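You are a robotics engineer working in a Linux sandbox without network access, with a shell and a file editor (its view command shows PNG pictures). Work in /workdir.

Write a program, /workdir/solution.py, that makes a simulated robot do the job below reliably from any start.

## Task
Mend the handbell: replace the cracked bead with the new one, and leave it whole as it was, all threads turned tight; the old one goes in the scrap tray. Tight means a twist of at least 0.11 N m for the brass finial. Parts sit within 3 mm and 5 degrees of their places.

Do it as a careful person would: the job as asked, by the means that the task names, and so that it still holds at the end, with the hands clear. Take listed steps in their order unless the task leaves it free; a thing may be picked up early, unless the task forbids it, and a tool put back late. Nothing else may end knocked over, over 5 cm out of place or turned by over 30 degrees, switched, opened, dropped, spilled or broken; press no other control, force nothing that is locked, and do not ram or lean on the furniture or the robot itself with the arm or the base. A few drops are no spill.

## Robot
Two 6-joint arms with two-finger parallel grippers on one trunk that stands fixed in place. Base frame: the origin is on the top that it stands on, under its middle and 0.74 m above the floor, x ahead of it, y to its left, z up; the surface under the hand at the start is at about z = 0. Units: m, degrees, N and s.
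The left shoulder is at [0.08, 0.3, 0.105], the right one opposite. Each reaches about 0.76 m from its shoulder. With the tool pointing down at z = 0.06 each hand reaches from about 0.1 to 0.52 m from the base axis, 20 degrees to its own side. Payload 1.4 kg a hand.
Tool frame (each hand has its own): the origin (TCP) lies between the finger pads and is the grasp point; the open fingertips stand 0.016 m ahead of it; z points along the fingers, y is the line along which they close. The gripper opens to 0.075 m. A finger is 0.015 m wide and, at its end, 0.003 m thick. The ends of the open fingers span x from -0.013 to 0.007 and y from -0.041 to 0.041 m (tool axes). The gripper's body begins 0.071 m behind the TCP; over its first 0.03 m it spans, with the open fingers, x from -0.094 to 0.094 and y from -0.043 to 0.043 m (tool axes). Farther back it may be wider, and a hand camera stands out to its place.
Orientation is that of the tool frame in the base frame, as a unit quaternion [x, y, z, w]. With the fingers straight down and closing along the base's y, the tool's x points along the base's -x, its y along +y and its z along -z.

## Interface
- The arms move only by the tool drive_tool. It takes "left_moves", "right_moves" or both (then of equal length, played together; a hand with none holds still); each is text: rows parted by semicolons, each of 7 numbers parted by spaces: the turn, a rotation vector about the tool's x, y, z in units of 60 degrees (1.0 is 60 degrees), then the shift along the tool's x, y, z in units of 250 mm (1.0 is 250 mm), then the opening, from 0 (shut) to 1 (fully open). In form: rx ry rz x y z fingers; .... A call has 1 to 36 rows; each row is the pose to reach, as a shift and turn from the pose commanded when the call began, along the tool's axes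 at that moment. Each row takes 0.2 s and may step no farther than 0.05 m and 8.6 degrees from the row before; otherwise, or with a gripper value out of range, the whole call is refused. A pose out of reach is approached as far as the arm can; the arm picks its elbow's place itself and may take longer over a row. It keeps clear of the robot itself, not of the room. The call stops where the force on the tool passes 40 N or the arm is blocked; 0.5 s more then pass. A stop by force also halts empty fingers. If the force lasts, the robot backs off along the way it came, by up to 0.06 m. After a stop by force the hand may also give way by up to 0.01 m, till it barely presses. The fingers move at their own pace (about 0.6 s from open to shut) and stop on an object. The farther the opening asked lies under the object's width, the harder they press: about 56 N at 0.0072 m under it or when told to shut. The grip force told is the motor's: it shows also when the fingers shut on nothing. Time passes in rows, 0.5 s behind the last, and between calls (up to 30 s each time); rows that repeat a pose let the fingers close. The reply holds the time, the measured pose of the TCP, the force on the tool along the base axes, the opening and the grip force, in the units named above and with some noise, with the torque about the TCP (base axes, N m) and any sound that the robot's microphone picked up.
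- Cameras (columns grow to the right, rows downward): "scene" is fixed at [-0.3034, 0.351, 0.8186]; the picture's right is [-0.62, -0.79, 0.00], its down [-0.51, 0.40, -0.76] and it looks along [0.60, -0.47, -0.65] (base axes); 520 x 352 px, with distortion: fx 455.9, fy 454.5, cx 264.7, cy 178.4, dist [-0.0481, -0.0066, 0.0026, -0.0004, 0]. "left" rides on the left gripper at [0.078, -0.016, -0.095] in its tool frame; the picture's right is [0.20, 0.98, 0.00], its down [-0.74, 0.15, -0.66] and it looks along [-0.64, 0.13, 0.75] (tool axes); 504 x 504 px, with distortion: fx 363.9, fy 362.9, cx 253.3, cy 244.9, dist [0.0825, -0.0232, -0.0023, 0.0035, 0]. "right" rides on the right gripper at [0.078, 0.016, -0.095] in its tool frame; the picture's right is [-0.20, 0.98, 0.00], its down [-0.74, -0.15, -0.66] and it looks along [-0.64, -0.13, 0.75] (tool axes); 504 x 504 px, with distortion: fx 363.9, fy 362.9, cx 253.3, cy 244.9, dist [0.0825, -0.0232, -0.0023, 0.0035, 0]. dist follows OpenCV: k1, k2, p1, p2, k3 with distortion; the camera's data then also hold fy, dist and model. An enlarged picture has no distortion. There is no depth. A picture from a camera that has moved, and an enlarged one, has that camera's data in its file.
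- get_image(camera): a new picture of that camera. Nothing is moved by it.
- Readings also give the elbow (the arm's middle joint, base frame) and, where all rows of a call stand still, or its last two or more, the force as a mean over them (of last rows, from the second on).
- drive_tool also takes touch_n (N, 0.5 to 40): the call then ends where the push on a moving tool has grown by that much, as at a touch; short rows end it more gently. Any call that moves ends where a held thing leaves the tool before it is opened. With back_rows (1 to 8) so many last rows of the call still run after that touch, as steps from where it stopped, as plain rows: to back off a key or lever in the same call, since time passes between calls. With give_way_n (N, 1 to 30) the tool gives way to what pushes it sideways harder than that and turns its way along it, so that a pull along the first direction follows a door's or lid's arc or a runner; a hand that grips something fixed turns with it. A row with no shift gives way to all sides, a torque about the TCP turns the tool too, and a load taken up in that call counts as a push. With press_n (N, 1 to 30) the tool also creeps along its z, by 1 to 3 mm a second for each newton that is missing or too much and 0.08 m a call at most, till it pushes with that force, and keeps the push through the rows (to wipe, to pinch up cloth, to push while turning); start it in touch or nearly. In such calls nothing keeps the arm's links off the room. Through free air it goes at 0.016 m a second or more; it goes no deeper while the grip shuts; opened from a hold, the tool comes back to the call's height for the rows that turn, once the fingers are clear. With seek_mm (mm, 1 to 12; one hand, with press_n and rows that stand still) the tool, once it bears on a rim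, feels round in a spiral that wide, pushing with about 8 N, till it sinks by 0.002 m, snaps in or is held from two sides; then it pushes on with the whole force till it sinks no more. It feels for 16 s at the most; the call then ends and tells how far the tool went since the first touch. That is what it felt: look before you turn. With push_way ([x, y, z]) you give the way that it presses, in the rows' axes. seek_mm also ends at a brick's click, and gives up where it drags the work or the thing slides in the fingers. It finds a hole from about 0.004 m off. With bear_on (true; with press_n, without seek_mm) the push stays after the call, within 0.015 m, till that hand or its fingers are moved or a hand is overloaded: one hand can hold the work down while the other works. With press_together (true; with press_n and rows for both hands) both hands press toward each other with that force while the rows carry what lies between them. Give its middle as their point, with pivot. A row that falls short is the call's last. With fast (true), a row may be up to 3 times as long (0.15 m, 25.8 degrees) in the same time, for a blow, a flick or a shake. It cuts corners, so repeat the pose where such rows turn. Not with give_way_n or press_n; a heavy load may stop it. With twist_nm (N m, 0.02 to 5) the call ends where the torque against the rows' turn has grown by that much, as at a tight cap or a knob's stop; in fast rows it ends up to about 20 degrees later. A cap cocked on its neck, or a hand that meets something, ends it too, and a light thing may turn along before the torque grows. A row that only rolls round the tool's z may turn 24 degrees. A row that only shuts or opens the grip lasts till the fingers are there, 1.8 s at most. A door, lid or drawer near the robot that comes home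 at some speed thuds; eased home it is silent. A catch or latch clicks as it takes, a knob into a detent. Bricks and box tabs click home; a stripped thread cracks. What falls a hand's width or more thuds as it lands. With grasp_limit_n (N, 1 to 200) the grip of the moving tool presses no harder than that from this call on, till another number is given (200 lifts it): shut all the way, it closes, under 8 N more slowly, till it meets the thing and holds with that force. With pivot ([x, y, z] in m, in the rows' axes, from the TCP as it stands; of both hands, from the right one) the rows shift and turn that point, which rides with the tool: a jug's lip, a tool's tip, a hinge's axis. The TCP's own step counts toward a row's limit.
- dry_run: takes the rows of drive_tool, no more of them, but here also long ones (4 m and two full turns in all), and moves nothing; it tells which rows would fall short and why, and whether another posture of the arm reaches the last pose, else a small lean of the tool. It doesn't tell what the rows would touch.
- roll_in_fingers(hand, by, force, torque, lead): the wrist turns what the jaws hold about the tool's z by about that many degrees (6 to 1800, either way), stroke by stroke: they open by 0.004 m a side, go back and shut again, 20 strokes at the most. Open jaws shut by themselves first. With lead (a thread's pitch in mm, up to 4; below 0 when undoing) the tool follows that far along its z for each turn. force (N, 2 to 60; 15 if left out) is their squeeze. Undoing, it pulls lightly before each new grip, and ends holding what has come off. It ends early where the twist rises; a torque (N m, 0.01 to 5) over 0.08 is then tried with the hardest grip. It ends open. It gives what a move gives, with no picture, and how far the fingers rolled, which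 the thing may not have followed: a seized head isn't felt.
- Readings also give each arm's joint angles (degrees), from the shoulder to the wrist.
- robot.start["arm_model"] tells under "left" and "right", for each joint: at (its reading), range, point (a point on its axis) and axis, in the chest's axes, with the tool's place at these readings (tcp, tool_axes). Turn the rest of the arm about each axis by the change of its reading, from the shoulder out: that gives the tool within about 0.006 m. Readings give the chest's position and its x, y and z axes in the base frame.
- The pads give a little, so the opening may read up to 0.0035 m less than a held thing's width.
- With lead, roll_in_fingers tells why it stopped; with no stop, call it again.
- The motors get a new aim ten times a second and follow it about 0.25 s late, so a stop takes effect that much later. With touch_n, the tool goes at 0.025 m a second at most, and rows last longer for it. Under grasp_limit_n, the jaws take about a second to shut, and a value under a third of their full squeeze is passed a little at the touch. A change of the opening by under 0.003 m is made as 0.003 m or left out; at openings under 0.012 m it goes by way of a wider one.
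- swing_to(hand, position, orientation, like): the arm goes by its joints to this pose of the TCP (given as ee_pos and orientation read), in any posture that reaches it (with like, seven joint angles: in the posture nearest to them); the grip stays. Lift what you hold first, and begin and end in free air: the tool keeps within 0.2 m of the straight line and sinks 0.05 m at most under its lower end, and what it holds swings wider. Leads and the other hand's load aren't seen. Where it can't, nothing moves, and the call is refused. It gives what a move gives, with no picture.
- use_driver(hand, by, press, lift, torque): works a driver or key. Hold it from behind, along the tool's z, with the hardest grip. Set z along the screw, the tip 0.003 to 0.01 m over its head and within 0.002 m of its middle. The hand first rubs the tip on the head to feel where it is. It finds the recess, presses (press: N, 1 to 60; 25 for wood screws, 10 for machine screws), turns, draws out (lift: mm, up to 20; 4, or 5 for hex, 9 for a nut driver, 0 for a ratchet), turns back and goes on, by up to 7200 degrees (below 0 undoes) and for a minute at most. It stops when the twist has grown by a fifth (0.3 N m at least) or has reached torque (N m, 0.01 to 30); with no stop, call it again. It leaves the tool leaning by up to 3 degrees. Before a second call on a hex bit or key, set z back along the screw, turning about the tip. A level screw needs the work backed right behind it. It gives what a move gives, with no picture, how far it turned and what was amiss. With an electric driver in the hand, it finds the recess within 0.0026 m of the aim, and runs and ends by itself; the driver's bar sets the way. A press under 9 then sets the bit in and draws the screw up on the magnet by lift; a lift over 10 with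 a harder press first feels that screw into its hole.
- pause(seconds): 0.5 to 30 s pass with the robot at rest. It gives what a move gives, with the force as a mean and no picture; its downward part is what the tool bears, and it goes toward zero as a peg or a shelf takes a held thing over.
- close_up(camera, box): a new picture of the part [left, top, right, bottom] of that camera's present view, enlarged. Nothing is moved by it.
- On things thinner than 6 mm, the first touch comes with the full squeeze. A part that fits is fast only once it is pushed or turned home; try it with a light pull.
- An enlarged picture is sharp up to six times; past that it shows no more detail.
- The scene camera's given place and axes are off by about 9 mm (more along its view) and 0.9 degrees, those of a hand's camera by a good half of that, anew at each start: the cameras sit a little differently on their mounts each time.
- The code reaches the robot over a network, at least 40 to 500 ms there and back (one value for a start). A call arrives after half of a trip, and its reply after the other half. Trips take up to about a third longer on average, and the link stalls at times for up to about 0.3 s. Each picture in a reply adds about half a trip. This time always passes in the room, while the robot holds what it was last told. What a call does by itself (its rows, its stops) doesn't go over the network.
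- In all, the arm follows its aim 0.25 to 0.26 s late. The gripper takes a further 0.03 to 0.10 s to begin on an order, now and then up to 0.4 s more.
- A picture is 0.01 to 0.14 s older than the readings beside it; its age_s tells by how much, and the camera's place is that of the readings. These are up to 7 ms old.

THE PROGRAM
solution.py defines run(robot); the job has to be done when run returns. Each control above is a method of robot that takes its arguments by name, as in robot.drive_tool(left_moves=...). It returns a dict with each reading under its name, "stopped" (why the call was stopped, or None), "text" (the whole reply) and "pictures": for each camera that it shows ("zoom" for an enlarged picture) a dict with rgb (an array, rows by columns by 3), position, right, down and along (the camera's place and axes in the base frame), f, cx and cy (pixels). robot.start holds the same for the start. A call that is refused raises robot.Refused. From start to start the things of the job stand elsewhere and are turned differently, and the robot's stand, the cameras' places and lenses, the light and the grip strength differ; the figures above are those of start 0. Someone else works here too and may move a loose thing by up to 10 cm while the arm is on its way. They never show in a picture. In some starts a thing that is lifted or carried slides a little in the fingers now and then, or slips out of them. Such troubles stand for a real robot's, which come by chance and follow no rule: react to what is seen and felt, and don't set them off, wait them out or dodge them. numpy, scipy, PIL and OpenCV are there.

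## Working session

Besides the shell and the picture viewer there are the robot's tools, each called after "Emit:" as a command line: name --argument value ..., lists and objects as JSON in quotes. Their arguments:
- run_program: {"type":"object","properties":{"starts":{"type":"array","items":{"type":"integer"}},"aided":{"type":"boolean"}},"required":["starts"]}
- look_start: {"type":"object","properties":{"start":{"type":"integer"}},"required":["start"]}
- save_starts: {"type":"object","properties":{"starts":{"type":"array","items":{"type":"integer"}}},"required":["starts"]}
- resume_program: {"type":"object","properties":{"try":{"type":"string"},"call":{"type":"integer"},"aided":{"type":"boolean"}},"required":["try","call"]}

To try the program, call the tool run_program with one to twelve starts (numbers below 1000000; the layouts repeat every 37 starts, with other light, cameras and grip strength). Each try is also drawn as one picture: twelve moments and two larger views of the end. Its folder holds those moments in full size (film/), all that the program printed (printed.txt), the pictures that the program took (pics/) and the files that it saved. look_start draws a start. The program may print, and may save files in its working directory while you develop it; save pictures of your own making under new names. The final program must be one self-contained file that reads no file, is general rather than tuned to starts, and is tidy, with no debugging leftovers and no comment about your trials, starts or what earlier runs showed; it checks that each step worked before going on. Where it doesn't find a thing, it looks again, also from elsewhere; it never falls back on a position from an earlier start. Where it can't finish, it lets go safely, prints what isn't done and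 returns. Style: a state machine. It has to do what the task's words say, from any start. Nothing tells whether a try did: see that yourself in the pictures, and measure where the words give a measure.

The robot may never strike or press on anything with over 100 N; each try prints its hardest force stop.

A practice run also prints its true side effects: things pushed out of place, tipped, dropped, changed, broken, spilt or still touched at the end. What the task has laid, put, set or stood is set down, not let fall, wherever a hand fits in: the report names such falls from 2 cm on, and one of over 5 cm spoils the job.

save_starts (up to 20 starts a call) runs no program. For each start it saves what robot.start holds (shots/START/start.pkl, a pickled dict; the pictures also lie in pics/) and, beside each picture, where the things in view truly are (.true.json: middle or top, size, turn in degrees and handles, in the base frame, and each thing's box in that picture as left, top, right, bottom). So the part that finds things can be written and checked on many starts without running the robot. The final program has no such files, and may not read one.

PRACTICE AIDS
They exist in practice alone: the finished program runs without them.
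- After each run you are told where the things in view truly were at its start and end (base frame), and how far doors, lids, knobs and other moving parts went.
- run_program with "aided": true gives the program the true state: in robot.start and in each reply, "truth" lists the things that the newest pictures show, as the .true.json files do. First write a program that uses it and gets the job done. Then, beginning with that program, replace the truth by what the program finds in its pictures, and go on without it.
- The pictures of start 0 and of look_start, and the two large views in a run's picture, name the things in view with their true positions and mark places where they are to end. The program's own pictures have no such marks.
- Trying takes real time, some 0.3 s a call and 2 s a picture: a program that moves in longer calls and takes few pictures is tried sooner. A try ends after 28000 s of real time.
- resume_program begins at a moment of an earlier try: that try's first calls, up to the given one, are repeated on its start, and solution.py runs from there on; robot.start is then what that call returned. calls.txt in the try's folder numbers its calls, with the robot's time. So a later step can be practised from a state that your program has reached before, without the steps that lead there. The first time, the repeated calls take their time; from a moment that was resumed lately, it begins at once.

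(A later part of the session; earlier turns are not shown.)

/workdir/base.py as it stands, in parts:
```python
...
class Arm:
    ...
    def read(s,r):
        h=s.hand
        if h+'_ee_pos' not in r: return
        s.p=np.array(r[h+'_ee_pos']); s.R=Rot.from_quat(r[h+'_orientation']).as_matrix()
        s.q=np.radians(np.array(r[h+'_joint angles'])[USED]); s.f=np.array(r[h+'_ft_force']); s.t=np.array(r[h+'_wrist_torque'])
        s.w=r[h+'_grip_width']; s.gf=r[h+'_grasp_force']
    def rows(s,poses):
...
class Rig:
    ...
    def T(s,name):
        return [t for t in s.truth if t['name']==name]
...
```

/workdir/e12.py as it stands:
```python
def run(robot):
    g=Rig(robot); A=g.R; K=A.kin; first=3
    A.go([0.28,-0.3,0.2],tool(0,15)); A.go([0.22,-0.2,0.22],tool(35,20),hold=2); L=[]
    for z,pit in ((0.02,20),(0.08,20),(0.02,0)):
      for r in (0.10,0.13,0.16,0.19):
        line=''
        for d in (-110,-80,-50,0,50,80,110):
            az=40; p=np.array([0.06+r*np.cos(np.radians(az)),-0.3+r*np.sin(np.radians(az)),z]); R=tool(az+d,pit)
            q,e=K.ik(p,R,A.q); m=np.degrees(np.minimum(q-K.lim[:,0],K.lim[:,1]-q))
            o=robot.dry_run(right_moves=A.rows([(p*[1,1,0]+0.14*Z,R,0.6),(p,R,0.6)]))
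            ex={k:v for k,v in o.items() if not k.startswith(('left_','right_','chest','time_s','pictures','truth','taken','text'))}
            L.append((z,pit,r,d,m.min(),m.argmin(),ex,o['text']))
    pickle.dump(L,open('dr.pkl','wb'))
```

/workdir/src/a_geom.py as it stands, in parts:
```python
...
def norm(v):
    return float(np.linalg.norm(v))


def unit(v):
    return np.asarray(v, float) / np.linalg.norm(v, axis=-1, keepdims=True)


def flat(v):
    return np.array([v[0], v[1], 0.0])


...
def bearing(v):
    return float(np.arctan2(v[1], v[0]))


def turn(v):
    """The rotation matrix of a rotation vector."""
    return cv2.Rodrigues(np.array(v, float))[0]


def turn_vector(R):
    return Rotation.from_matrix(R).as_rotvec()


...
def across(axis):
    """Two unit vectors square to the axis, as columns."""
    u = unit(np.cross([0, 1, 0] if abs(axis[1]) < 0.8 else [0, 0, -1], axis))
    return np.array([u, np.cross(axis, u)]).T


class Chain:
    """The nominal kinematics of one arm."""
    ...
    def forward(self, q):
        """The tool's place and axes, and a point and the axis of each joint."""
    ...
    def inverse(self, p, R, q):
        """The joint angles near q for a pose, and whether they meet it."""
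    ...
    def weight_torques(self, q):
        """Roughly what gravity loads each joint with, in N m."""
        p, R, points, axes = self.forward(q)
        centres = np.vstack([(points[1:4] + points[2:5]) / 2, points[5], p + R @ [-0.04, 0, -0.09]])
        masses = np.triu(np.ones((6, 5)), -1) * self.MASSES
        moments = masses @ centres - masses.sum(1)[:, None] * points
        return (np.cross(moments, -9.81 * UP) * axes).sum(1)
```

```bash
cd /workdir; python - <<'E'
import pickle,re,collections
L=pickle.load(open('runs/022_start3/dr.pkl','rb'))
print(L[0][6]); print(L[-4][6]); print(L[-4][7])
C={}
for i in range(0,len(L),7):
    print(L[i][:3],' '.join('%4.0f/J%d:%d'%(l[4],l[5]+1,C.setdefault(re.sub(r'[-\d.]+','#',l[7]),len(C))) for l in L[i:i+7]))
for k,v in C.items(): print(v,k[:400])
E
```

```text
{'stopped': None, 'right hand would fall short': 'row 1, 2 (row 1: joint 4 at its end (1 is at the shoulder); short by 0.052 m and 45.0 degrees; no clear posture reaches the last pose from here)'}
{'stopped': None, 'every row is in reach': ''}
every row is in reach
(0.02, 20, 0.1)   -1/J6:0   21/J4:0   19/J3:1   17/J3:2   19/J3:2   22/J4:0   -1/J6:0
(0.02, 20, 0.13)    0/J6:3   25/J3:1   22/J3:4   20/J3:1   22/J3:1   25/J3:1    0/J6:3
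(0.02, 20, 0.16)    2/J6:5   29/J3:6   26/J3:6   23/J3:1   26/J3:6   29/J3:6    2/J6:5
(0.02, 20, 0.19)    2/J6:5   34/J6:6   30/J3:6   27/J3:1   30/J3:6   34/J6:6    2/J6:5
(0.08, 20, 0.1)   -1/J6:0    7/J4:0   14/J4:1   20/J4:1   14/J4:2    7/J4:0   -1/J6:0
(0.08, 20, 0.13)    0/J6:7   13/J4:6   20/J4:6   26/J4:1   20/J4:6   13/J4:6    0/J6:7
(0.08, 20, 0.16)    2/J6:5   17/J4:6   25/J4:6   32/J4:1   25/J4:6   17/J4:6    2/J6:5
(0.08, 20, 0.19)    2/J6:5   20/J4:6   29/J4:6   36/J4:6   29/J4:6   20/J4:6    2/J6:5
(0.02, 0, 0.1)   20/J3:0   23/J3:3   25/J3:1   26/J3:1   25/J3:2   23/J3:0   20/J3:0
(0.02, 0, 0.13)   23/J3:1   26/J3:4   29/J3:6   31/J3:1   29/J3:6   26/J3:1   23/J3:1
(0.02, 0, 0.16)   24/J6:6   31/J3:6   34/J3:6   36/J4:1   34/J3:6   31/J3:6   24/J6:6
(0.02, 0, 0.19)   21/J6:6   36/J4:6   37/J4:6   37/J4:6   37/J4:6   36/J4:6   21/J6:6
0 right hand would fall short: row #, # (row #: joint # at its end (# is at the shoulder); short by # m and # degrees; no clear posture reaches the last pose from here)
1 right hand would fall short: row # (row #: the arm would meet the robot's body; short by # m and # degrees; no clear posture reaches the last pose from here; it does with the tool turned by [#, #, #] degrees about the base axes)
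2 right hand would fall short: row # (row #: the arm would meet the robot's body; short by # m and # degrees; no clear posture reaches the last pose from here)
3 right hand would fall short: row #, # (row #: joint # at its end (# is at the shoulder); short by # m and # degrees; no clear posture reaches the last pose from here; it does with the tool turned by [#, #, #] degrees about the base axes)
4 right hand would fall short: row # (row #: the arm would meet the robot's body; short by # m and # degrees; another posture of the arm reaches the last pose)
5 right hand would fall short: row # (row #: joint # at its end (# is at the shoulder); short by # m and # degrees; another posture of the arm reaches the last pose)
6 every row is in reach
7 right hand would fall short: row #, # (row #: joint # at its end (# is at the shoulder); short by # m and # degrees; another posture of the arm reaches the last pose)
```

```bash
cd /workdir; cat > src/b_vision.py <<'E'


# ---------------------------------------------------------------- the things and their shapes

def lathe(points):
    """The outline of a turned shape from (radius, height) pairs in mm, closed on its axis."""
    return np.array([(0, points[0][1]), *points, (0, points[-1][1])], float) * MM


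def mirrored(lower, height):
    return lathe(lower + [(r, height - z) for r, z in lower[::-1] if 2 * z < height])


BODY = lathe([(37.6, 0), (34.7, 4.1), (29.5, 12.7), (25.1, 23.6), (22.4, 38), (20.3, 49.5),
              (15.3, 56.6), (8.7, 59.9), (8.7, 62)])
ROD = lathe([(2.4, 62), (2.4, 153.3), (1.9, 154)])
BALL = mirrored([(6.7, 0), (9.3, 2), (11, 4), (12.3, 6), (13.3, 9), (13.6, 12)], 24)
FLUTED = mirrored([(7, 0), (9.8, 2.5)], 10)
BARREL = mirrored([(6.8, 0), (8.5, 4), (9.4, 8), (9.7, 12.5)], 25)
FACETED = mirrored([(6.6, 0), (9.9, 2), (11.7, 4.5), (12, 7.5)], 15)
KNOB = lathe([(7, 0), (7, 2.6), (12.2, 7.4), (12.2, 16.8), (9.9, 20.7), (5, 23.7), (1, 24)])
SHOULDER, TIP = BODY[-1, 1], ROD[-1, 1]

# Hue and its tolerance in degrees, and the least saturation.
HUES = {"gold": (43, 12, 0.36), "orange": (21, 12, 0.45), "green": (135, 35, 0.3),
        "purple": (272, 28, 0.25), "red": (0, 11, 0.4)}


# ---------------------------------------------------------------- seeing

def sample(image, pixels):
    grid = pixels.reshape(len(pixels), -1, 2).astype("f4")
    values = cv2.remap(image, grid, None, cv2.INTER_LINEAR, borderMode=cv2.BORDER_REPLICATE)
    return values.reshape(pixels.shape[:-1] + image.shape[2:])


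def colour_cast(picture):
    rgb = picture["rgb"].reshape(-1, 3).astype("f4") + 1
    grey = rgb[(rgb.min(1) > 0.72 * rgb.max(1)) & (rgb.mean(1) > 70) & (rgb.max(1) < 250)]
    return np.median(grey / grey.mean(1, keepdims=True), 0) if len(grey) > 500 else np.ones(3, "f4")


def camera_pose(picture):
    axes = np.array([picture["right"], picture["down"], picture["along"]]).T
    return np.array(picture["position"]), Rotation.from_matrix(axes).as_matrix()


class View:
    """A picture without distortion or colour cast, and where it was taken from."""

    def __init__(self, picture, cast):
        rgb = np.ascontiguousarray(picture["rgb"])
        self.f, self.centre = picture["f"], np.array([picture["cx"], picture["cy"]], float)
        self.size = np.array(rgb.shape[1::-1])
        if "dist" in picture:
            given, ideal = (np.array([[self.f, 0, self.centre[0]], [0, fy, self.centre[1]], [0, 0, 1]])
                            for fy in (picture["fy"], self.f))
            maps = cv2.initUndistortRectifyMap(given, np.array(picture["dist"], float), None, ideal,
                                               rgb.shape[1::-1], cv2.CV_32FC1)
            rgb = cv2.remap(rgb, *maps, cv2.INTER_CUBIC, borderMode=cv2.BORDER_REPLICATE)
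        self.rgb = ((rgb.astype("f4") + 1) / cast).astype("f4")
        self.grey = self.rgb.mean(2)
        self.pos, self.R = camera_pose(picture)
        self.joints = None
        self.colours = {}

    def pixel(self, points):
        d = (points - self.pos) @ self.R
        return self.centre + self.f * d[..., :2] / np.maximum(d[..., 2:], 1e-3)

    def ray(self, pixels):
        d = (np.asarray(pixels) - self.centre) / self.f
        return unit(np.concatenate([d, np.ones_like(d[..., :1])], -1) @ self.R.T)

    def on_level(self, pixels, height):
        d = self.ray(pixels)
        return self.pos + d * (height - self.pos[2]) / np.minimum(d[..., 2:], -1e-3)

    def holds(self, pixels, border=3):
        return ((pixels > border) & (pixels < self.size - 1 - border)).all(-1)

    def colour(self, name):
        """How well each pixel matches the colour, from 0 to 1."""
        if name not in self.colours:
            hsv = cv2.cvtColor(cv2.GaussianBlur(self.rgb, (0, 0), 0.7), cv2.COLOR_RGB2HSV)
            hue, tolerance, saturation = HUES[name]
            off = np.abs((hsv[..., 0] - hue + 180) % 360 - 180)
            self.colours[name] = (np.clip((tolerance - off) / 4 + 0.5, 0, 1)
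                                  * np.clip((hsv[..., 1] - saturation) / 0.16 + 0.5, 0, 1)
                                  * np.clip((hsv[..., 2] - 15) / 10, 0, 1)).astype("f4")
        return self.colours[name]

    def silhouette(self, shapes, foot, axis):
        mask = np.zeros(self.grey.shape, "u1")
        angles = np.linspace(0, 2 * np.pi, 40, endpoint=False)
        ring = np.c_[np.cos(angles), np.sin(angles)] @ across(axis).T
        for outline, _ in shapes:
            rings = self.pixel(foot + outline[:, 0, None, None] * ring + outline[:, 1, None, None] * axis)
            rings = np.round(np.clip(rings, -5000, 5000) * 8).astype("i4")
            for k in range(len(outline) - 1):
                cv2.fillConvexPoly(mask, cv2.convexHull(rings[k:k + 2].reshape(-1, 2)), 1, shift=3)
        return mask


def contour(outline, foot, axis, eye, step):
    """Points on the rim of a turned shape as the eye sees it, and their outward normals."""
    height = (eye - foot) @ axis
    toward = eye - foot - height * axis
    distance, toward = norm(toward), unit(toward)
    edges = np.diff(outline, axis=0)
    lengths = np.linalg.norm(edges, axis=1)
    normals = np.c_[edges[:, 1], -edges[:, 0]] / lengths[:, None]
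    grazing = ((outline[:-1] - [0, height]) * normals).sum(1) / (normals[:, 0] * distance + 1e-12)
    angles = np.arccos(np.clip(grazing, -1, 1))
    rows = []
    for k, edge in enumerate(edges):
        if abs(grazing[k]) < 1:
            count = int(lengths[k] / step + 0.7)
            rows += [(*(outline[k] + (i + 0.5) / count * edge), angles[k], *normals[k]) for i in range(count)]
        if k and edges[k - 1, 0] * edge[1] > edges[k - 1, 1] * edge[0]:
            sweep = angles[k] - angles[k - 1]
            count = int(abs(sweep) * outline[k, 0] / step + 0.6)
            for i in range(count):
                angle = angles[k - 1] + (i + 0.5) / count * sweep
                normal = np.array([height - outline[k, 1], outline[k, 0] - distance * np.cos(angle)])
                rows.append((*outline[k], angle, *(normal * np.sign(normal @ (normals[k] + normals[k - 1])))))
    rows = np.array(rows).reshape(-1, 5)
    r, z, angle, outward, upward = np.vstack([rows, rows * [1, 1, -1, 1, 1]]).T[:, :, None]
    radial = np.cos(angle) * toward + np.sin(angle) * np.cross(axis, toward)
    return foot + r * radial + z * axis, unit(outward * radial + upward * axis)


def colour_edges(view, colour, pixels, normals, reach, width):
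    """How far along each normal the colour ends, in pixels, and whether it clearly does."""
    half = int(2 * width)
    steps = np.arange(-int(2 * reach) - half, int(2 * reach) + half + 1) / 2
    sums = np.cumsum(sample(view.colour(colour), pixels[:, None] + steps[:, None] * normals[:, None]), 1)
    drop = (2 * sums[:, half:-half] - sums[:, :-2 * half] - sums[:, 2 * half:]) / half
    steps = steps[half:-half]
    best = np.argmax(drop - 0.15 * (steps / reach) ** 2, 1)
    offsets = steps[best] + 0.25
    near = np.arange(-3, 3.01, 0.5)
    rgb = sample(view.rgb, pixels[:, None] + (offsets[:, None] + near)[..., None] * normals[:, None])
    inner, outer = rgb[:, :2].mean(1), rgb[:, -2:].mean(1)
    tint = inner - outer - 0.7 * (inner - outer).mean(1, keepdims=True)
    share = ((rgb - outer[:, None]) * tint[:, None]).sum(2) / (((inner - outer) * tint).sum(1)[:, None] + 1e-6)
    return offsets + np.clip(share, 0, 1).sum(1) * 0.5 - 3.25, drop[np.arange(len(best)), best] > 0.5


def find_edges(view, shapes, foot, axis, reach, hidden):
    """Rim points of the shapes, their normals and matches in the picture, and how many were sought."""
    covered = view.silhouette(shapes, foot, axis)
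    found, sought = [], 0
    for outline, colour in shapes:
        if colour not in HUES:
            continue
        scale = view.f / norm(foot + outline[:, 1].mean() * axis - view.pos)
        points, outward = contour(outline, foot, axis, view.pos, float(np.clip(4 / scale, 0.7 * MM, 2 * MM)))
        pixels = view.pixel(points)
        normals = unit(view.pixel(points + 1e-4 * outward) - pixels)
        seen = view.holds(pixels, 5)
        if seen.any():
            seen &= (sample(covered, pixels + 2 * normals) == 0) & (sample(hidden, pixels) == 0)
        if not seen.any():
            continue
        points, pixels, normals = points[seen], pixels[seen], normals[seen]
        offsets, clear = colour_edges(view, colour, pixels, normals, max(reach * scale, 2.5),
                                      max(4, 0.8 * MM * scale))
        sought += len(points)
        found.append((points[clear], normals[clear], (pixels + offsets[:, None] * normals)[clear]))
    return [np.concatenate(column) for column in zip(*found)], sought


def spread(point, foot, axis, shift, tilt):
    """The covariance of (foot, lean) that comes of a shift and of a tilt about a point."""
    lean = across(axis)
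    turns = np.vstack([np.cross(np.eye(3), foot - point).T, lean.T @ np.cross(np.eye(3), axis).T])
    covariance = tilt ** 2 * turns @ turns.T
    covariance[:3, :3] += shift
    return covariance


class Sighting:
    """The pose of a turned thing as one picture gives it."""

    def __init__(self, view, foot, axis, covariance, matched, share):
        self.view, self.foot, self.axis, self.covariance = view, foot, axis, covariance
        self.matched, self.share = matched, share

    def blend(self, foot, axis, shift, tilt):
        """The pose that best fits both the picture and what was known, with its covariance."""
        lean = across(self.axis)
        known = spread(foot, foot, self.axis, shift, tilt)
        gain = self.covariance @ np.linalg.inv(self.covariance + known)
        change = gain @ np.r_[foot - self.foot, axis @ lean]
        return self.foot + change[:3], unit(self.axis + lean @ change[3:])


def fit(view, shapes, foot, axis, reach, hidden=None, tilt=0.1):
    """Fits the rims of turned shapes to a picture, from a guess within about reach."""
    hidden = np.zeros(view.grey.shape, "u1") if hidden is None else hidden
    height = np.mean([outline[:, 1].mean() for outline, _ in shapes])
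    middle, guess, upright = foot + height * axis, foot + height * axis, axis
    scale = view.f / norm(middle - view.pos)
    fine = max(0.5, 0.12 * MM * scale)
    stiffness = np.diag(np.array([0.03] * 3 + [tilt] * 2) ** -2.0)
    for reach in np.geomspace(reach, 1.2 * MM, 3 + int(reach / (2.5 * MM))):
        edges, sought = find_edges(view, shapes, middle - height * axis, axis, reach, hidden)
        if not edges or len(edges[0]) < 8:
            return None
        points, normals, targets = edges
        lean, arms = across(axis), points - middle
        moves = [np.broadcast_to(e, arms.shape) for e in np.eye(3)] + [np.cross(np.cross(axis, e), arms) for e in lean.T]
        pixels = view.pixel(points)
        J = np.array([((view.pixel(points + 1e-5 * move) - pixels) * normals).sum(1) / 1e-5 for move in moves]).T
        gaps, drift = ((pixels - targets) * normals).sum(1), np.r_[middle - guess, -upright @ lean]
        change = np.zeros(5)
        for k in range(6):
            misses = gaps + J @ change
            weights = 0.075 / fine ** 2 / (1 + (misses / max(fine, 0.6 * reach * scale * 0.6 ** k)) ** 2) ** 2
            information = J.T @ (weights[:, None] * J) + stiffness
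            change = -np.linalg.solve(information, J.T @ (weights * gaps) + stiffness @ drift)
        middle, axis = middle + change[:3], unit(axis + lean @ change[3:])
    foot, ray = middle - height * axis, middle - view.pos
    to_foot = np.eye(5)
    to_foot[:3, 3:] = -height * lean
    covariance = (to_foot @ np.linalg.inv(information) @ to_foot.T
                  + spread(middle, foot, axis, 0.007 ** 2 * np.outer(ray, ray) + (0.1 * MM) ** 2 * np.eye(3), 0.25 * DEG))
    matched = int((np.abs(gaps + J @ change) < 2 * fine).sum())
    return Sighting(view, foot, axis, covariance, matched, matched / sought)


def likeness(view, shapes, places):
    """How much the picture looks as if the shapes stood upright at each of the places."""
    rays = unit(places - view.pos)
    side = unit(np.cross(rays, UP))
    above = np.cross(side, rays)
    total, count = np.zeros(len(places)), np.zeros(len(places))
    for outline, colour in shapes:
        if colour not in HUES or outline[:, 0].max() < 5 * MM:
            continue
        height = (outline[0, 1] + outline[-1, 1]) / 2
        radius = np.interp(height, outline[1:-1, 1], outline[1:-1, 0])
        middles = places + height * UP
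        inner = [0 * side, 0.65 * side, -0.65 * side]
        outer = [1.5 * side, -1.5 * side] if len(shapes) == 1 else [1.9 * side, -1.9 * side]
        if len(shapes) == 1:
            inner, outer = inner + [0.55 * above, -0.55 * above], outer + [1.7 * above, -1.7 * above]
        match = [np.mean([sample(view.colour(colour), view.pixel(middles + radius * way)[None])[0] for way in ways], 0)
                 for ways in (inner, outer)]
        seen = view.holds(view.pixel(middles))
        total += seen * (match[0] - match[1])
        count += 1
    return total / np.maximum(count, 1)


def candidates(view, shapes, centre, extent, least=0.45):
    """The likeliest places on the table round a centre, best first, each with its score."""
    step = max(3 * MM, extent / 85)
    offsets = np.arange(-extent, extent, step)
    grid = flat(centre) + np.dstack([*np.meshgrid(offsets, offsets), np.zeros((len(offsets),) * 2)])
    score = likeness(view, shapes, grid.reshape(-1, 3)).reshape(grid.shape[:2]).astype("f4")
    score = cv2.GaussianBlur(score, (0, 0), 0.7)
    found = []
    while score.max() > least and len(found) < 5:
        place = grid[np.unravel_index(score.argmax(), score.shape)]
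        found.append((place, float(score.max())))
        score[np.linalg.norm(grid - place, axis=2) < 0.025] = 0
    return found


def find_tray(view):
    """The middle of the red tray, if the picture shows all of it."""
    mask = cv2.morphologyEx((view.colour("red") > 0.5).astype("u1"), cv2.MORPH_CLOSE, np.ones((5, 5), "u1"))
    for blob in cv2.findContours(mask, cv2.RETR_EXTERNAL, cv2.CHAIN_APPROX_NONE)[0]:
        pixels = blob[:, 0].astype(float)
        if len(pixels) < 40 or not view.holds(pixels, 1).all():
            continue
        middle, sides, _ = cv2.minAreaRect(view.on_level(pixels, 0.013)[:, :2].astype("f4"))
        if 0.065 < min(sides) < 0.135 and 0.095 < max(sides) < 0.17 and norm(middle) < 0.6:
            return flat(middle)
    return None


def find_fingertip(view, guess, closing):
    """The pixel of the point of a dark finger, looked for round a guess of its place."""
    ahead = unit(np.cross(closing, guess - view.pos))
    ahead *= np.sign(view.pixel(guess)[1] - view.pixel(guess + MM * ahead)[1])
    steps = np.arange(-170, 170) * 0.1 * MM
    pixels = view.pixel(guess + steps[None, :, None] * closing - steps[:, None, None] * ahead)
    grey = sample(view.grey, pixels)
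    dark, light = np.percentile(grey[-30:], 15), np.median(grey[:170])
    mask = cv2.morphologyEx((grey < dark + 0.4 * (light - dark)).astype("u1"), cv2.MORPH_OPEN, np.ones((7, 7), "u1"))
    count, labels, boxes, _ = cv2.connectedComponentsWithStats(mask)
    if count < 2 or light < 1.5 * dark:
        return None
    finger = np.bincount(labels[-1], minlength=count)[1:].argmax() + 1
    top = boxes[finger, cv2.CC_STAT_TOP]
    if not 6 < top < 310 or not 15 < (labels[top + 12] == finger).sum() < 70:
        return None
    return pixels[top, int(np.flatnonzero(labels[top + 12] == finger).mean())]
E
cat > src/c_arm.py <<'E'


# ---------------------------------------------------------------- the arms

class Trouble(Exception):
    """A step did not work."""


FULL_OPENING = 0.075
FRICTION_LAG = np.array([0.07, 0.1, 0.1, 0.43, 0.42, 0.45]) * DEG
FINGER_POINT = np.array([0.006, 0.0012, 0.0155])
GIVE = 0.5 * MM  # per newton

# What the readings miss: six joint offsets, three sags per N m, the camera's shift and its turn.
USUAL_ERRORS = np.r_[np.zeros(6), np.array([0.1, 0.3, 0.6]) * DEG, np.zeros(6)]
ERROR_RANGE = np.r_[np.array([1.2, 1.5, 2, 3, 2, 3, 0.15, 0.25, 0.5]) * DEG, [7 * MM] * 3, [0.45 * DEG] * 3]


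def between(start, end, step, angle):
    """Poses along the straight way from one pose to another, without the first."""
    spin = turn_vector(end[1] @ start[1].T)
    count = int(np.ceil(max(norm(end[0] - start[0]) / step, norm(spin) / angle, 1)))
    return [(start[0] + (end[0] - start[0]) * k, turn(spin * k) @ start[1]) for k in np.arange(1, count + 1) / count]


class Arm:
    """One arm with its camera. It learns from pictures what its readings miss, and takes true poses."""

    def __init__(self, robot, hand):
        self.robot, self.hand = robot, hand
        self.chain = Chain(robot.start, hand)
        self.base, self.side = self.chain.base, 1 if hand == "left" else -1
        self.errors = USUAL_ERRORS.copy()
        self.fingertips, self.sightings = [], []
        self.read(robot.start)
        picture = robot.start["pictures"][hand]
        position, axes = camera_pose(picture)
        p, R = self.reading
        self.mount = R.T @ (position - p), R.T @ axes
        self.lens = picture["f"], np.array([picture["cx"], picture["cy"]]), picture["rgb"].shape[0]
        self.cast = colour_cast(picture)
        self.aim, self.aim_known = self.reading, False
        self.lag, self.opening = np.zeros(6), FULL_OPENING

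    # Readings and true poses

    def read(self, reply):
        def value(name):
            return np.array(reply[f"{self.hand}_{name}"])

        self.reading = value("ee_pos"), Rotation.from_quat(value("orientation")).as_matrix()
        self.joints = self.chain.inverse(*self.reading, np.radians(value("joint angles"))[Chain.JOINTS])[0]
        self.width, self.force, self.torque = float(value("grip_width")), value("ft_force"), value("wrist_torque")

    def offsets(self, q):
        return self.errors[:6] + np.r_[0, self.errors[6:9] * self.chain.weight_torques(q)[1:4], 0, 0]

    @property
    def true_joints(self):
        return self.joints + self.offsets(self.joints)

    @property
    def pose(self):
        return self.chain.forward(self.true_joints)[:2]

    def camera(self, joints):
        p, R = self.chain.forward(joints + self.offsets(joints))[:2]
        return p + R @ (self.mount[0] + self.errors[9:12]), R @ turn(self.errors[12:]) @ self.mount[1]

    def solve(self, p, R, q=None, margin=2 * DEG):
        """The true joint angles for a pose, or None if it is out of reach."""
        if q is None:
            q = self.chain.home.copy()
            q[0] = bearing(p - self.base)
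        q, met = self.chain.inverse(p, R, q)
        read = q - self.errors[:6]
        return q if met and (read > self.chain.limits[:, 0] + margin).all() and (read < self.chain.limits[:, 1] - margin).all() else None

    # Moving

    def rows(self, poses, openings):
        """The rows that lead through true poses, with the pose aimed at last and the lag allowed for."""
        q, lag, rows = self.true_joints, self.lag, []
        for (p, R), opening in zip(poses, openings):
            wanted = self.chain.inverse(p, R, q)[0]
            lag, q = np.clip(lag + 6 * (wanted - q), -FRICTION_LAG, FRICTION_LAG), wanted
            aim = self.chain.forward(q - self.offsets(q - self.offsets(q)) + lag)[:2]
            numbers = [*turn_vector(self.aim[1].T @ aim[1]) / (60 * DEG), *self.aim[1].T @ (aim[0] - self.aim[0]) / 0.25,
                       min(opening / FULL_OPENING, 1)]
            rows.append(" ".join(f"{number:.5f}" for number in numbers))
        return ";".join(rows), aim, lag

    def can_follow(self, poses):
        poses = poses[::-1][::len(poses) // 36 + 1][::-1]
        rows = self.rows(poses, [max(self.opening, self.width)] * len(poses))[0]
        return "every row is in reach" in self.robot.dry_run(**{self.hand + "_moves": rows})

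    def drive(self, poses, opening=None, free=True, **options):
        """Leads the tool through poses; returns why it stopped early, or None. Free: nothing is touched."""
        self.opening = self.opening if opening is None else opening
        for first in range(0, len(poses), 36):
            part = poses[first:first + 36]
            rows, self.aim, self.lag = self.rows(part, [self.opening] * len(part))
            reply = self.robot.drive_tool(**{self.hand + "_moves": rows}, **options)
            self.read(reply)
            if reply["stopped"]:
                self.aim, self.aim_known = self.reading, False
                return reply["stopped"]
        if free:
            (p, R), (at, axes) = poses[-1], self.pose
            trust = 0.35 if self.aim_known else 1.0
            if norm(at - p) < 0.02:
                self.aim = self.aim[0] + trust * (at - p), turn(trust * turn_vector(axes @ R.T)) @ self.aim[1]
                self.aim_known = True
        return None

    def go(self, p, R, opening=None, step=0.02, free=True, **options):
        """Goes straight to a pose; returns how far the tool ends from it."""
        stopped = self.drive(between(self.pose, (p, R), step, 6 * DEG) + [(p, R)], opening, free, **options)
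        if stopped and self.opening:
            raise Trouble(f"the {self.hand} arm was stopped: {stopped}")
        return self.pose[0] - p

    def settle(self, p, R, within, opening=None, step=0.02):
        """Goes to a pose in free air and corrects until it is that close."""
        for _ in range(5):
            if norm(self.go(p, R, opening, step)) < within:
                break

    def fingers(self, opening, rows=3, **options):
        """Moves the fingers alone."""
        self.opening = opening
        row = f"0 0 0 0 0 0 {min(opening / FULL_OPENING, 1):.4f}"
        self.read(self.robot.drive_tool(**{self.hand + "_moves": ";".join([row] * rows)}, **options))

    # Looking

    def look(self, points=None):
        """A picture from the hand, enlarged to the points if any are given."""
        if points is None:
            picture = self.robot.get_image(camera=self.hand)["pictures"][self.hand]
        else:
            f, centre, size = self.lens
            position, axes = self.camera(self.joints)
            d = (points - position) @ axes
            pixels = np.clip(centre + f * d[:, :2] / np.maximum(d[:, 2:], 0.01), 0, size)
            half = int(np.clip(np.ptp(pixels, axis=0).max() / 2, size / 10, size / 2))
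            x, y = np.clip((pixels.min(0) + pixels.max(0)) / 2, half, size - half).astype(int).tolist()
            reply = self.robot.close_up(camera=self.hand, box=[x - half, y - half, x + half, y + half])
            picture = reply["pictures"]["zoom"]
        view = View(picture, self.cast)
        if points is not None:
            # An enlarged picture may look another way than the camera; its lens keeps that turn.
            pass
        R = view.R @ self.mount[1].T
        view.joints = self.chain.inverse(view.pos - R @ self.mount[0], R, self.joints)[0]
        return self.place(view)

    def place(self, view):
        view.pos, view.R = self.camera(view.joints)
        return view

    # Learning

    def note_fingertips(self, view):
        """Keeps the directions in which a picture shows the points of the open fingers."""
        p, R = self.chain.forward(view.joints + self.offsets(view.joints))[:2]
        points = [FINGER_POINT * [1, side, 1] + [0, side * self.width / 2, 0] for side in (-1, 1)]
        pixels = [find_fingertip(view, p + R @ point, R[:, 1]) for point in points]
        if all(pixel is not None for pixel in pixels):
            rays = view.ray(np.array(pixels)) @ R
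            lengths, miss = np.linalg.lstsq(np.c_[-rays[0], rays[1]], points[1] - points[0], rcond=None)[:2]
            if miss[0] < (1.5 * MM) ** 2:
                self.fingertips.append((points, (np.array(pixels) - view.centre) / view.f))

    def note_bell(self, sighting, stand):
        """Keeps a sighting of the bell; those with the same stand saw it in the same place."""
        view = sighting.view
        covariance = sighting.covariance + spread(view.pos, sighting.foot, UP, (0.5 * MM) ** 2 * np.eye(3), 0.12 * DEG)
        self.sightings.append((view.joints, view.R.T @ (sighting.foot - view.pos), view.R.T @ sighting.axis,
                               np.linalg.inv(np.linalg.cholesky(covariance)), stand))

    def fingertip_misses(self, errors):
        points, slopes = (np.median(column, axis=0) for column in zip(*self.fingertips))
        d = (points - self.mount[0] - errors[9:12]) @ turn(errors[12:]) @ self.mount[1]
        return (d[:, :2] - slopes * d[:, 2:]).ravel() / (0.15 * MM)

    def learn(self, rounds=3):
        """Fits the errors so that the bell is always seen upright on the table; returns its last place."""
        stands = sorted({sighting[-1] for sighting in self.sightings})
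        places, size = {}, len(self.errors)
        for _ in range(rounds):
            blocks = [np.c_[np.diag(1 / ERROR_RANGE), np.zeros((size, 2 * len(stands))), (self.errors - USUAL_ERRORS) / ERROR_RANGE]]
            if self.fingertips:
                misses = self.fingertip_misses(self.errors)
                J = np.array([(self.fingertip_misses(self.errors + 1e-6 * e) - misses) / 1e-6 for e in np.eye(size)]).T
                blocks.append(np.c_[J, np.zeros((4, 2 * len(stands))), misses])
            for joints, foot, axis, whiten, stand in self.sightings:
                position, axes = self.camera(joints)
                foot, axis = position + axes @ foot, axes @ axis
                _, R, points, hinges = self.chain.forward(joints + self.offsets(joints))
                by_joint = np.c_[np.cross(hinges, foot - points), np.cross(hinges, axis)[:, :2]]
                J = np.zeros((size + 2 * len(stands), 5))
                J[:6], J[6:9] = by_joint, by_joint[1:4] * self.chain.weight_torques(joints)[1:4, None]
                J[9:12, :3], J[12:15] = R.T, np.c_[np.cross(R.T, foot - position), np.cross(R.T, axis)[:, :2]]
                J[size + 2 * stands.index(stand):][:2, :2] = -np.eye(2)
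                block = whiten @ np.c_[J.T, np.r_[foot - places.setdefault(stand, flat(foot)), axis[:2]]]
                blocks.append(block / (1 + (norm(block[:, -1]) / 6) ** 2) ** 0.25)
            system = np.vstack(blocks)
            change = -np.linalg.lstsq(system[:, :-1], system[:, -1], rcond=None)[0]
            self.errors = self.errors + change[:size]
            for stand, shift in zip(stands, change[size:].reshape(-1, 2)):
                places[stand] = places[stand] + flat(shift)
        return places[stands[-1]] if stands else None
E
python - <<'E'
import json
for f in ('258_right','259_zoom'): print(json.load(open(f'/workdir/runs/020_start1/pics/{f}.json')))
E
```

```text
{'position': [0.142, -0.2193, 0.2446], 'right': [-0.4147, 0.9065, 0.0796], 'down': [0.4745, 0.1408, 0.8689], 'along': [0.7765, 0.3981, -0.4885], 'f': 363.9, 'cx': 253.3, 'cy': 244.9, 'fy': 362.9, 'dist': [0.0825, -0.0232, -0.0023, 0.0035, 0], 'model': 'radial', 'age_s': 0.049}
{'position': [0.142, -0.2193, 0.2445], 'right': [-0.4147, 0.9065, 0.0796], 'down': [0.4745, 0.1408, 0.8689], 'along': [0.7765, 0.398, -0.4885], 'f': 1994.3, 'cx': 292.1, 'cy': 507.9, 'age_s': 0.041}
```

```bash
cd /workdir && ls && wc -l src/* && cat src/a_geom.py
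```

```text
base.py
e1.py
e10.py
e11.py
e12.py
e2.py
e3.py
e4.py
e5.py
e6.py
e7.py
e8.py
e9.py
help0.py
kin.py
lay.py
mont.py
pics
rect.py
runs
shots
solution.py
src
start0
survey.py
t1.py
t2.py
t3.py
t4.py
t5.py
t6.py
t7.py
t8.py
t9.py
v
vis0.py
x0.py
  100 src/a_geom.py
  301 src/b_vision.py
  214 src/c_arm.py
  615 total
"""Mends the handbell: takes the handle apart, swaps the cracked bead and builds it up again.

Lengths are in metres and angles in radians unless a name or a comment says otherwise.
"""
import cv2
import numpy as np
from scipy.spatial.transform import Rotation

UP = np.array([0.0, 0.0, 1.0])
MM = 0.001
DEG = np.pi / 180


# ---------------------------------------------------------------- geometry

def norm(v):
    return float(np.linalg.norm(v))


def unit(v):
    return np.asarray(v, float) / np.linalg.norm(v, axis=-1, keepdims=True)


def flat(v):
    return np.array([v[0], v[1], 0.0])


def heading(angle):
    return np.array([np.cos(angle), np.sin(angle), 0.0])


def bearing(v):
    return float(np.arctan2(v[1], v[0]))


def turn(v):
    """The rotation matrix of a rotation vector."""
    return cv2.Rodrigues(np.array(v, float))[0]


def turn_vector(R):
    return Rotation.from_matrix(R).as_rotvec()


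def attitude(azimuth, pitch):
    """Tool axes that point down, lean outward by pitch and close across the azimuth."""
    return turn(azimuth * UP) @ turn([0, -pitch, 0]) @ np.diag([-1.0, 1.0, -1.0])


def across(axis):
    """Two unit vectors square to the axis, as columns."""
    u = unit(np.cross([0, 1, 0] if abs(axis[1]) < 0.8 else [0, 0, -1], axis))
    return np.array([u, np.cross(axis, u)]).T


class Chain:
    """The nominal kinematics of one arm."""

    JOINTS = [0, 1, 3, 4, 5, 6]
    MASSES = [1.2, 0.9, 0.45, 0.4, 0.7]

    def __init__(self, start, hand):
        model, chest = start["arm_model"][hand], np.array(start["chest position"])
        self.home = np.radians(model["at"])[self.JOINTS]
        self.limits = np.radians(model["range"])[self.JOINTS]
        self.points = np.array(model["point"])[self.JOINTS] + chest
        self.axes = unit(np.array(model["axis"])[self.JOINTS])
        self.tcp = np.array(model["tcp"]) + chest
        self.tool = Rotation.from_matrix(np.array(model["tool_axes"]).T).as_matrix()
        self.base = flat(self.points[0])

    def forward(self, q):
        """The tool's place and axes, and a point and the axis of each joint."""
        R, shift, points, axes = np.eye(3), np.zeros(3), [], []
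        for point, axis, angle in zip(self.points, self.axes, q - self.home):
            points.append(R @ point + shift)
            axes.append(R @ axis)
            R = R @ turn(axis * angle)
            shift = points[-1] - R @ point
        return R @ self.tcp + shift, R @ self.tool, np.array(points), np.array(axes)

    def inverse(self, p, R, q):
        """The joint angles near q for a pose, and whether they meet it."""
        for _ in range(25):
            at, tool, points, axes = self.forward(q)
            error = np.r_[p - at, turn_vector(R @ tool.T)]
            if np.abs(error).max() < 1e-5:
                return q, True
            J = np.vstack([np.cross(axes, at - points).T, axes.T])
            step = np.linalg.solve(J.T @ J + 1e-5 * np.eye(6), J.T @ error)
            q = q + step * min(1.0, 0.5 / np.abs(step).max())
        return q, False

    def weight_torques(self, q):
        """Roughly what gravity loads each joint with, in N m."""
        p, R, points, axes = self.forward(q)
        centres = np.vstack([(points[1:4] + points[2:5]) / 2, points[5], p + R @ [-0.04, 0, -0.09]])
        masses = np.triu(np.ones((6, 5)), -1) * self.MASSES
        moments = masses @ centres - masses.sum(1)[:, None] * points
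        return (np.cross(moments, -9.81 * UP) * axes).sum(1)
```

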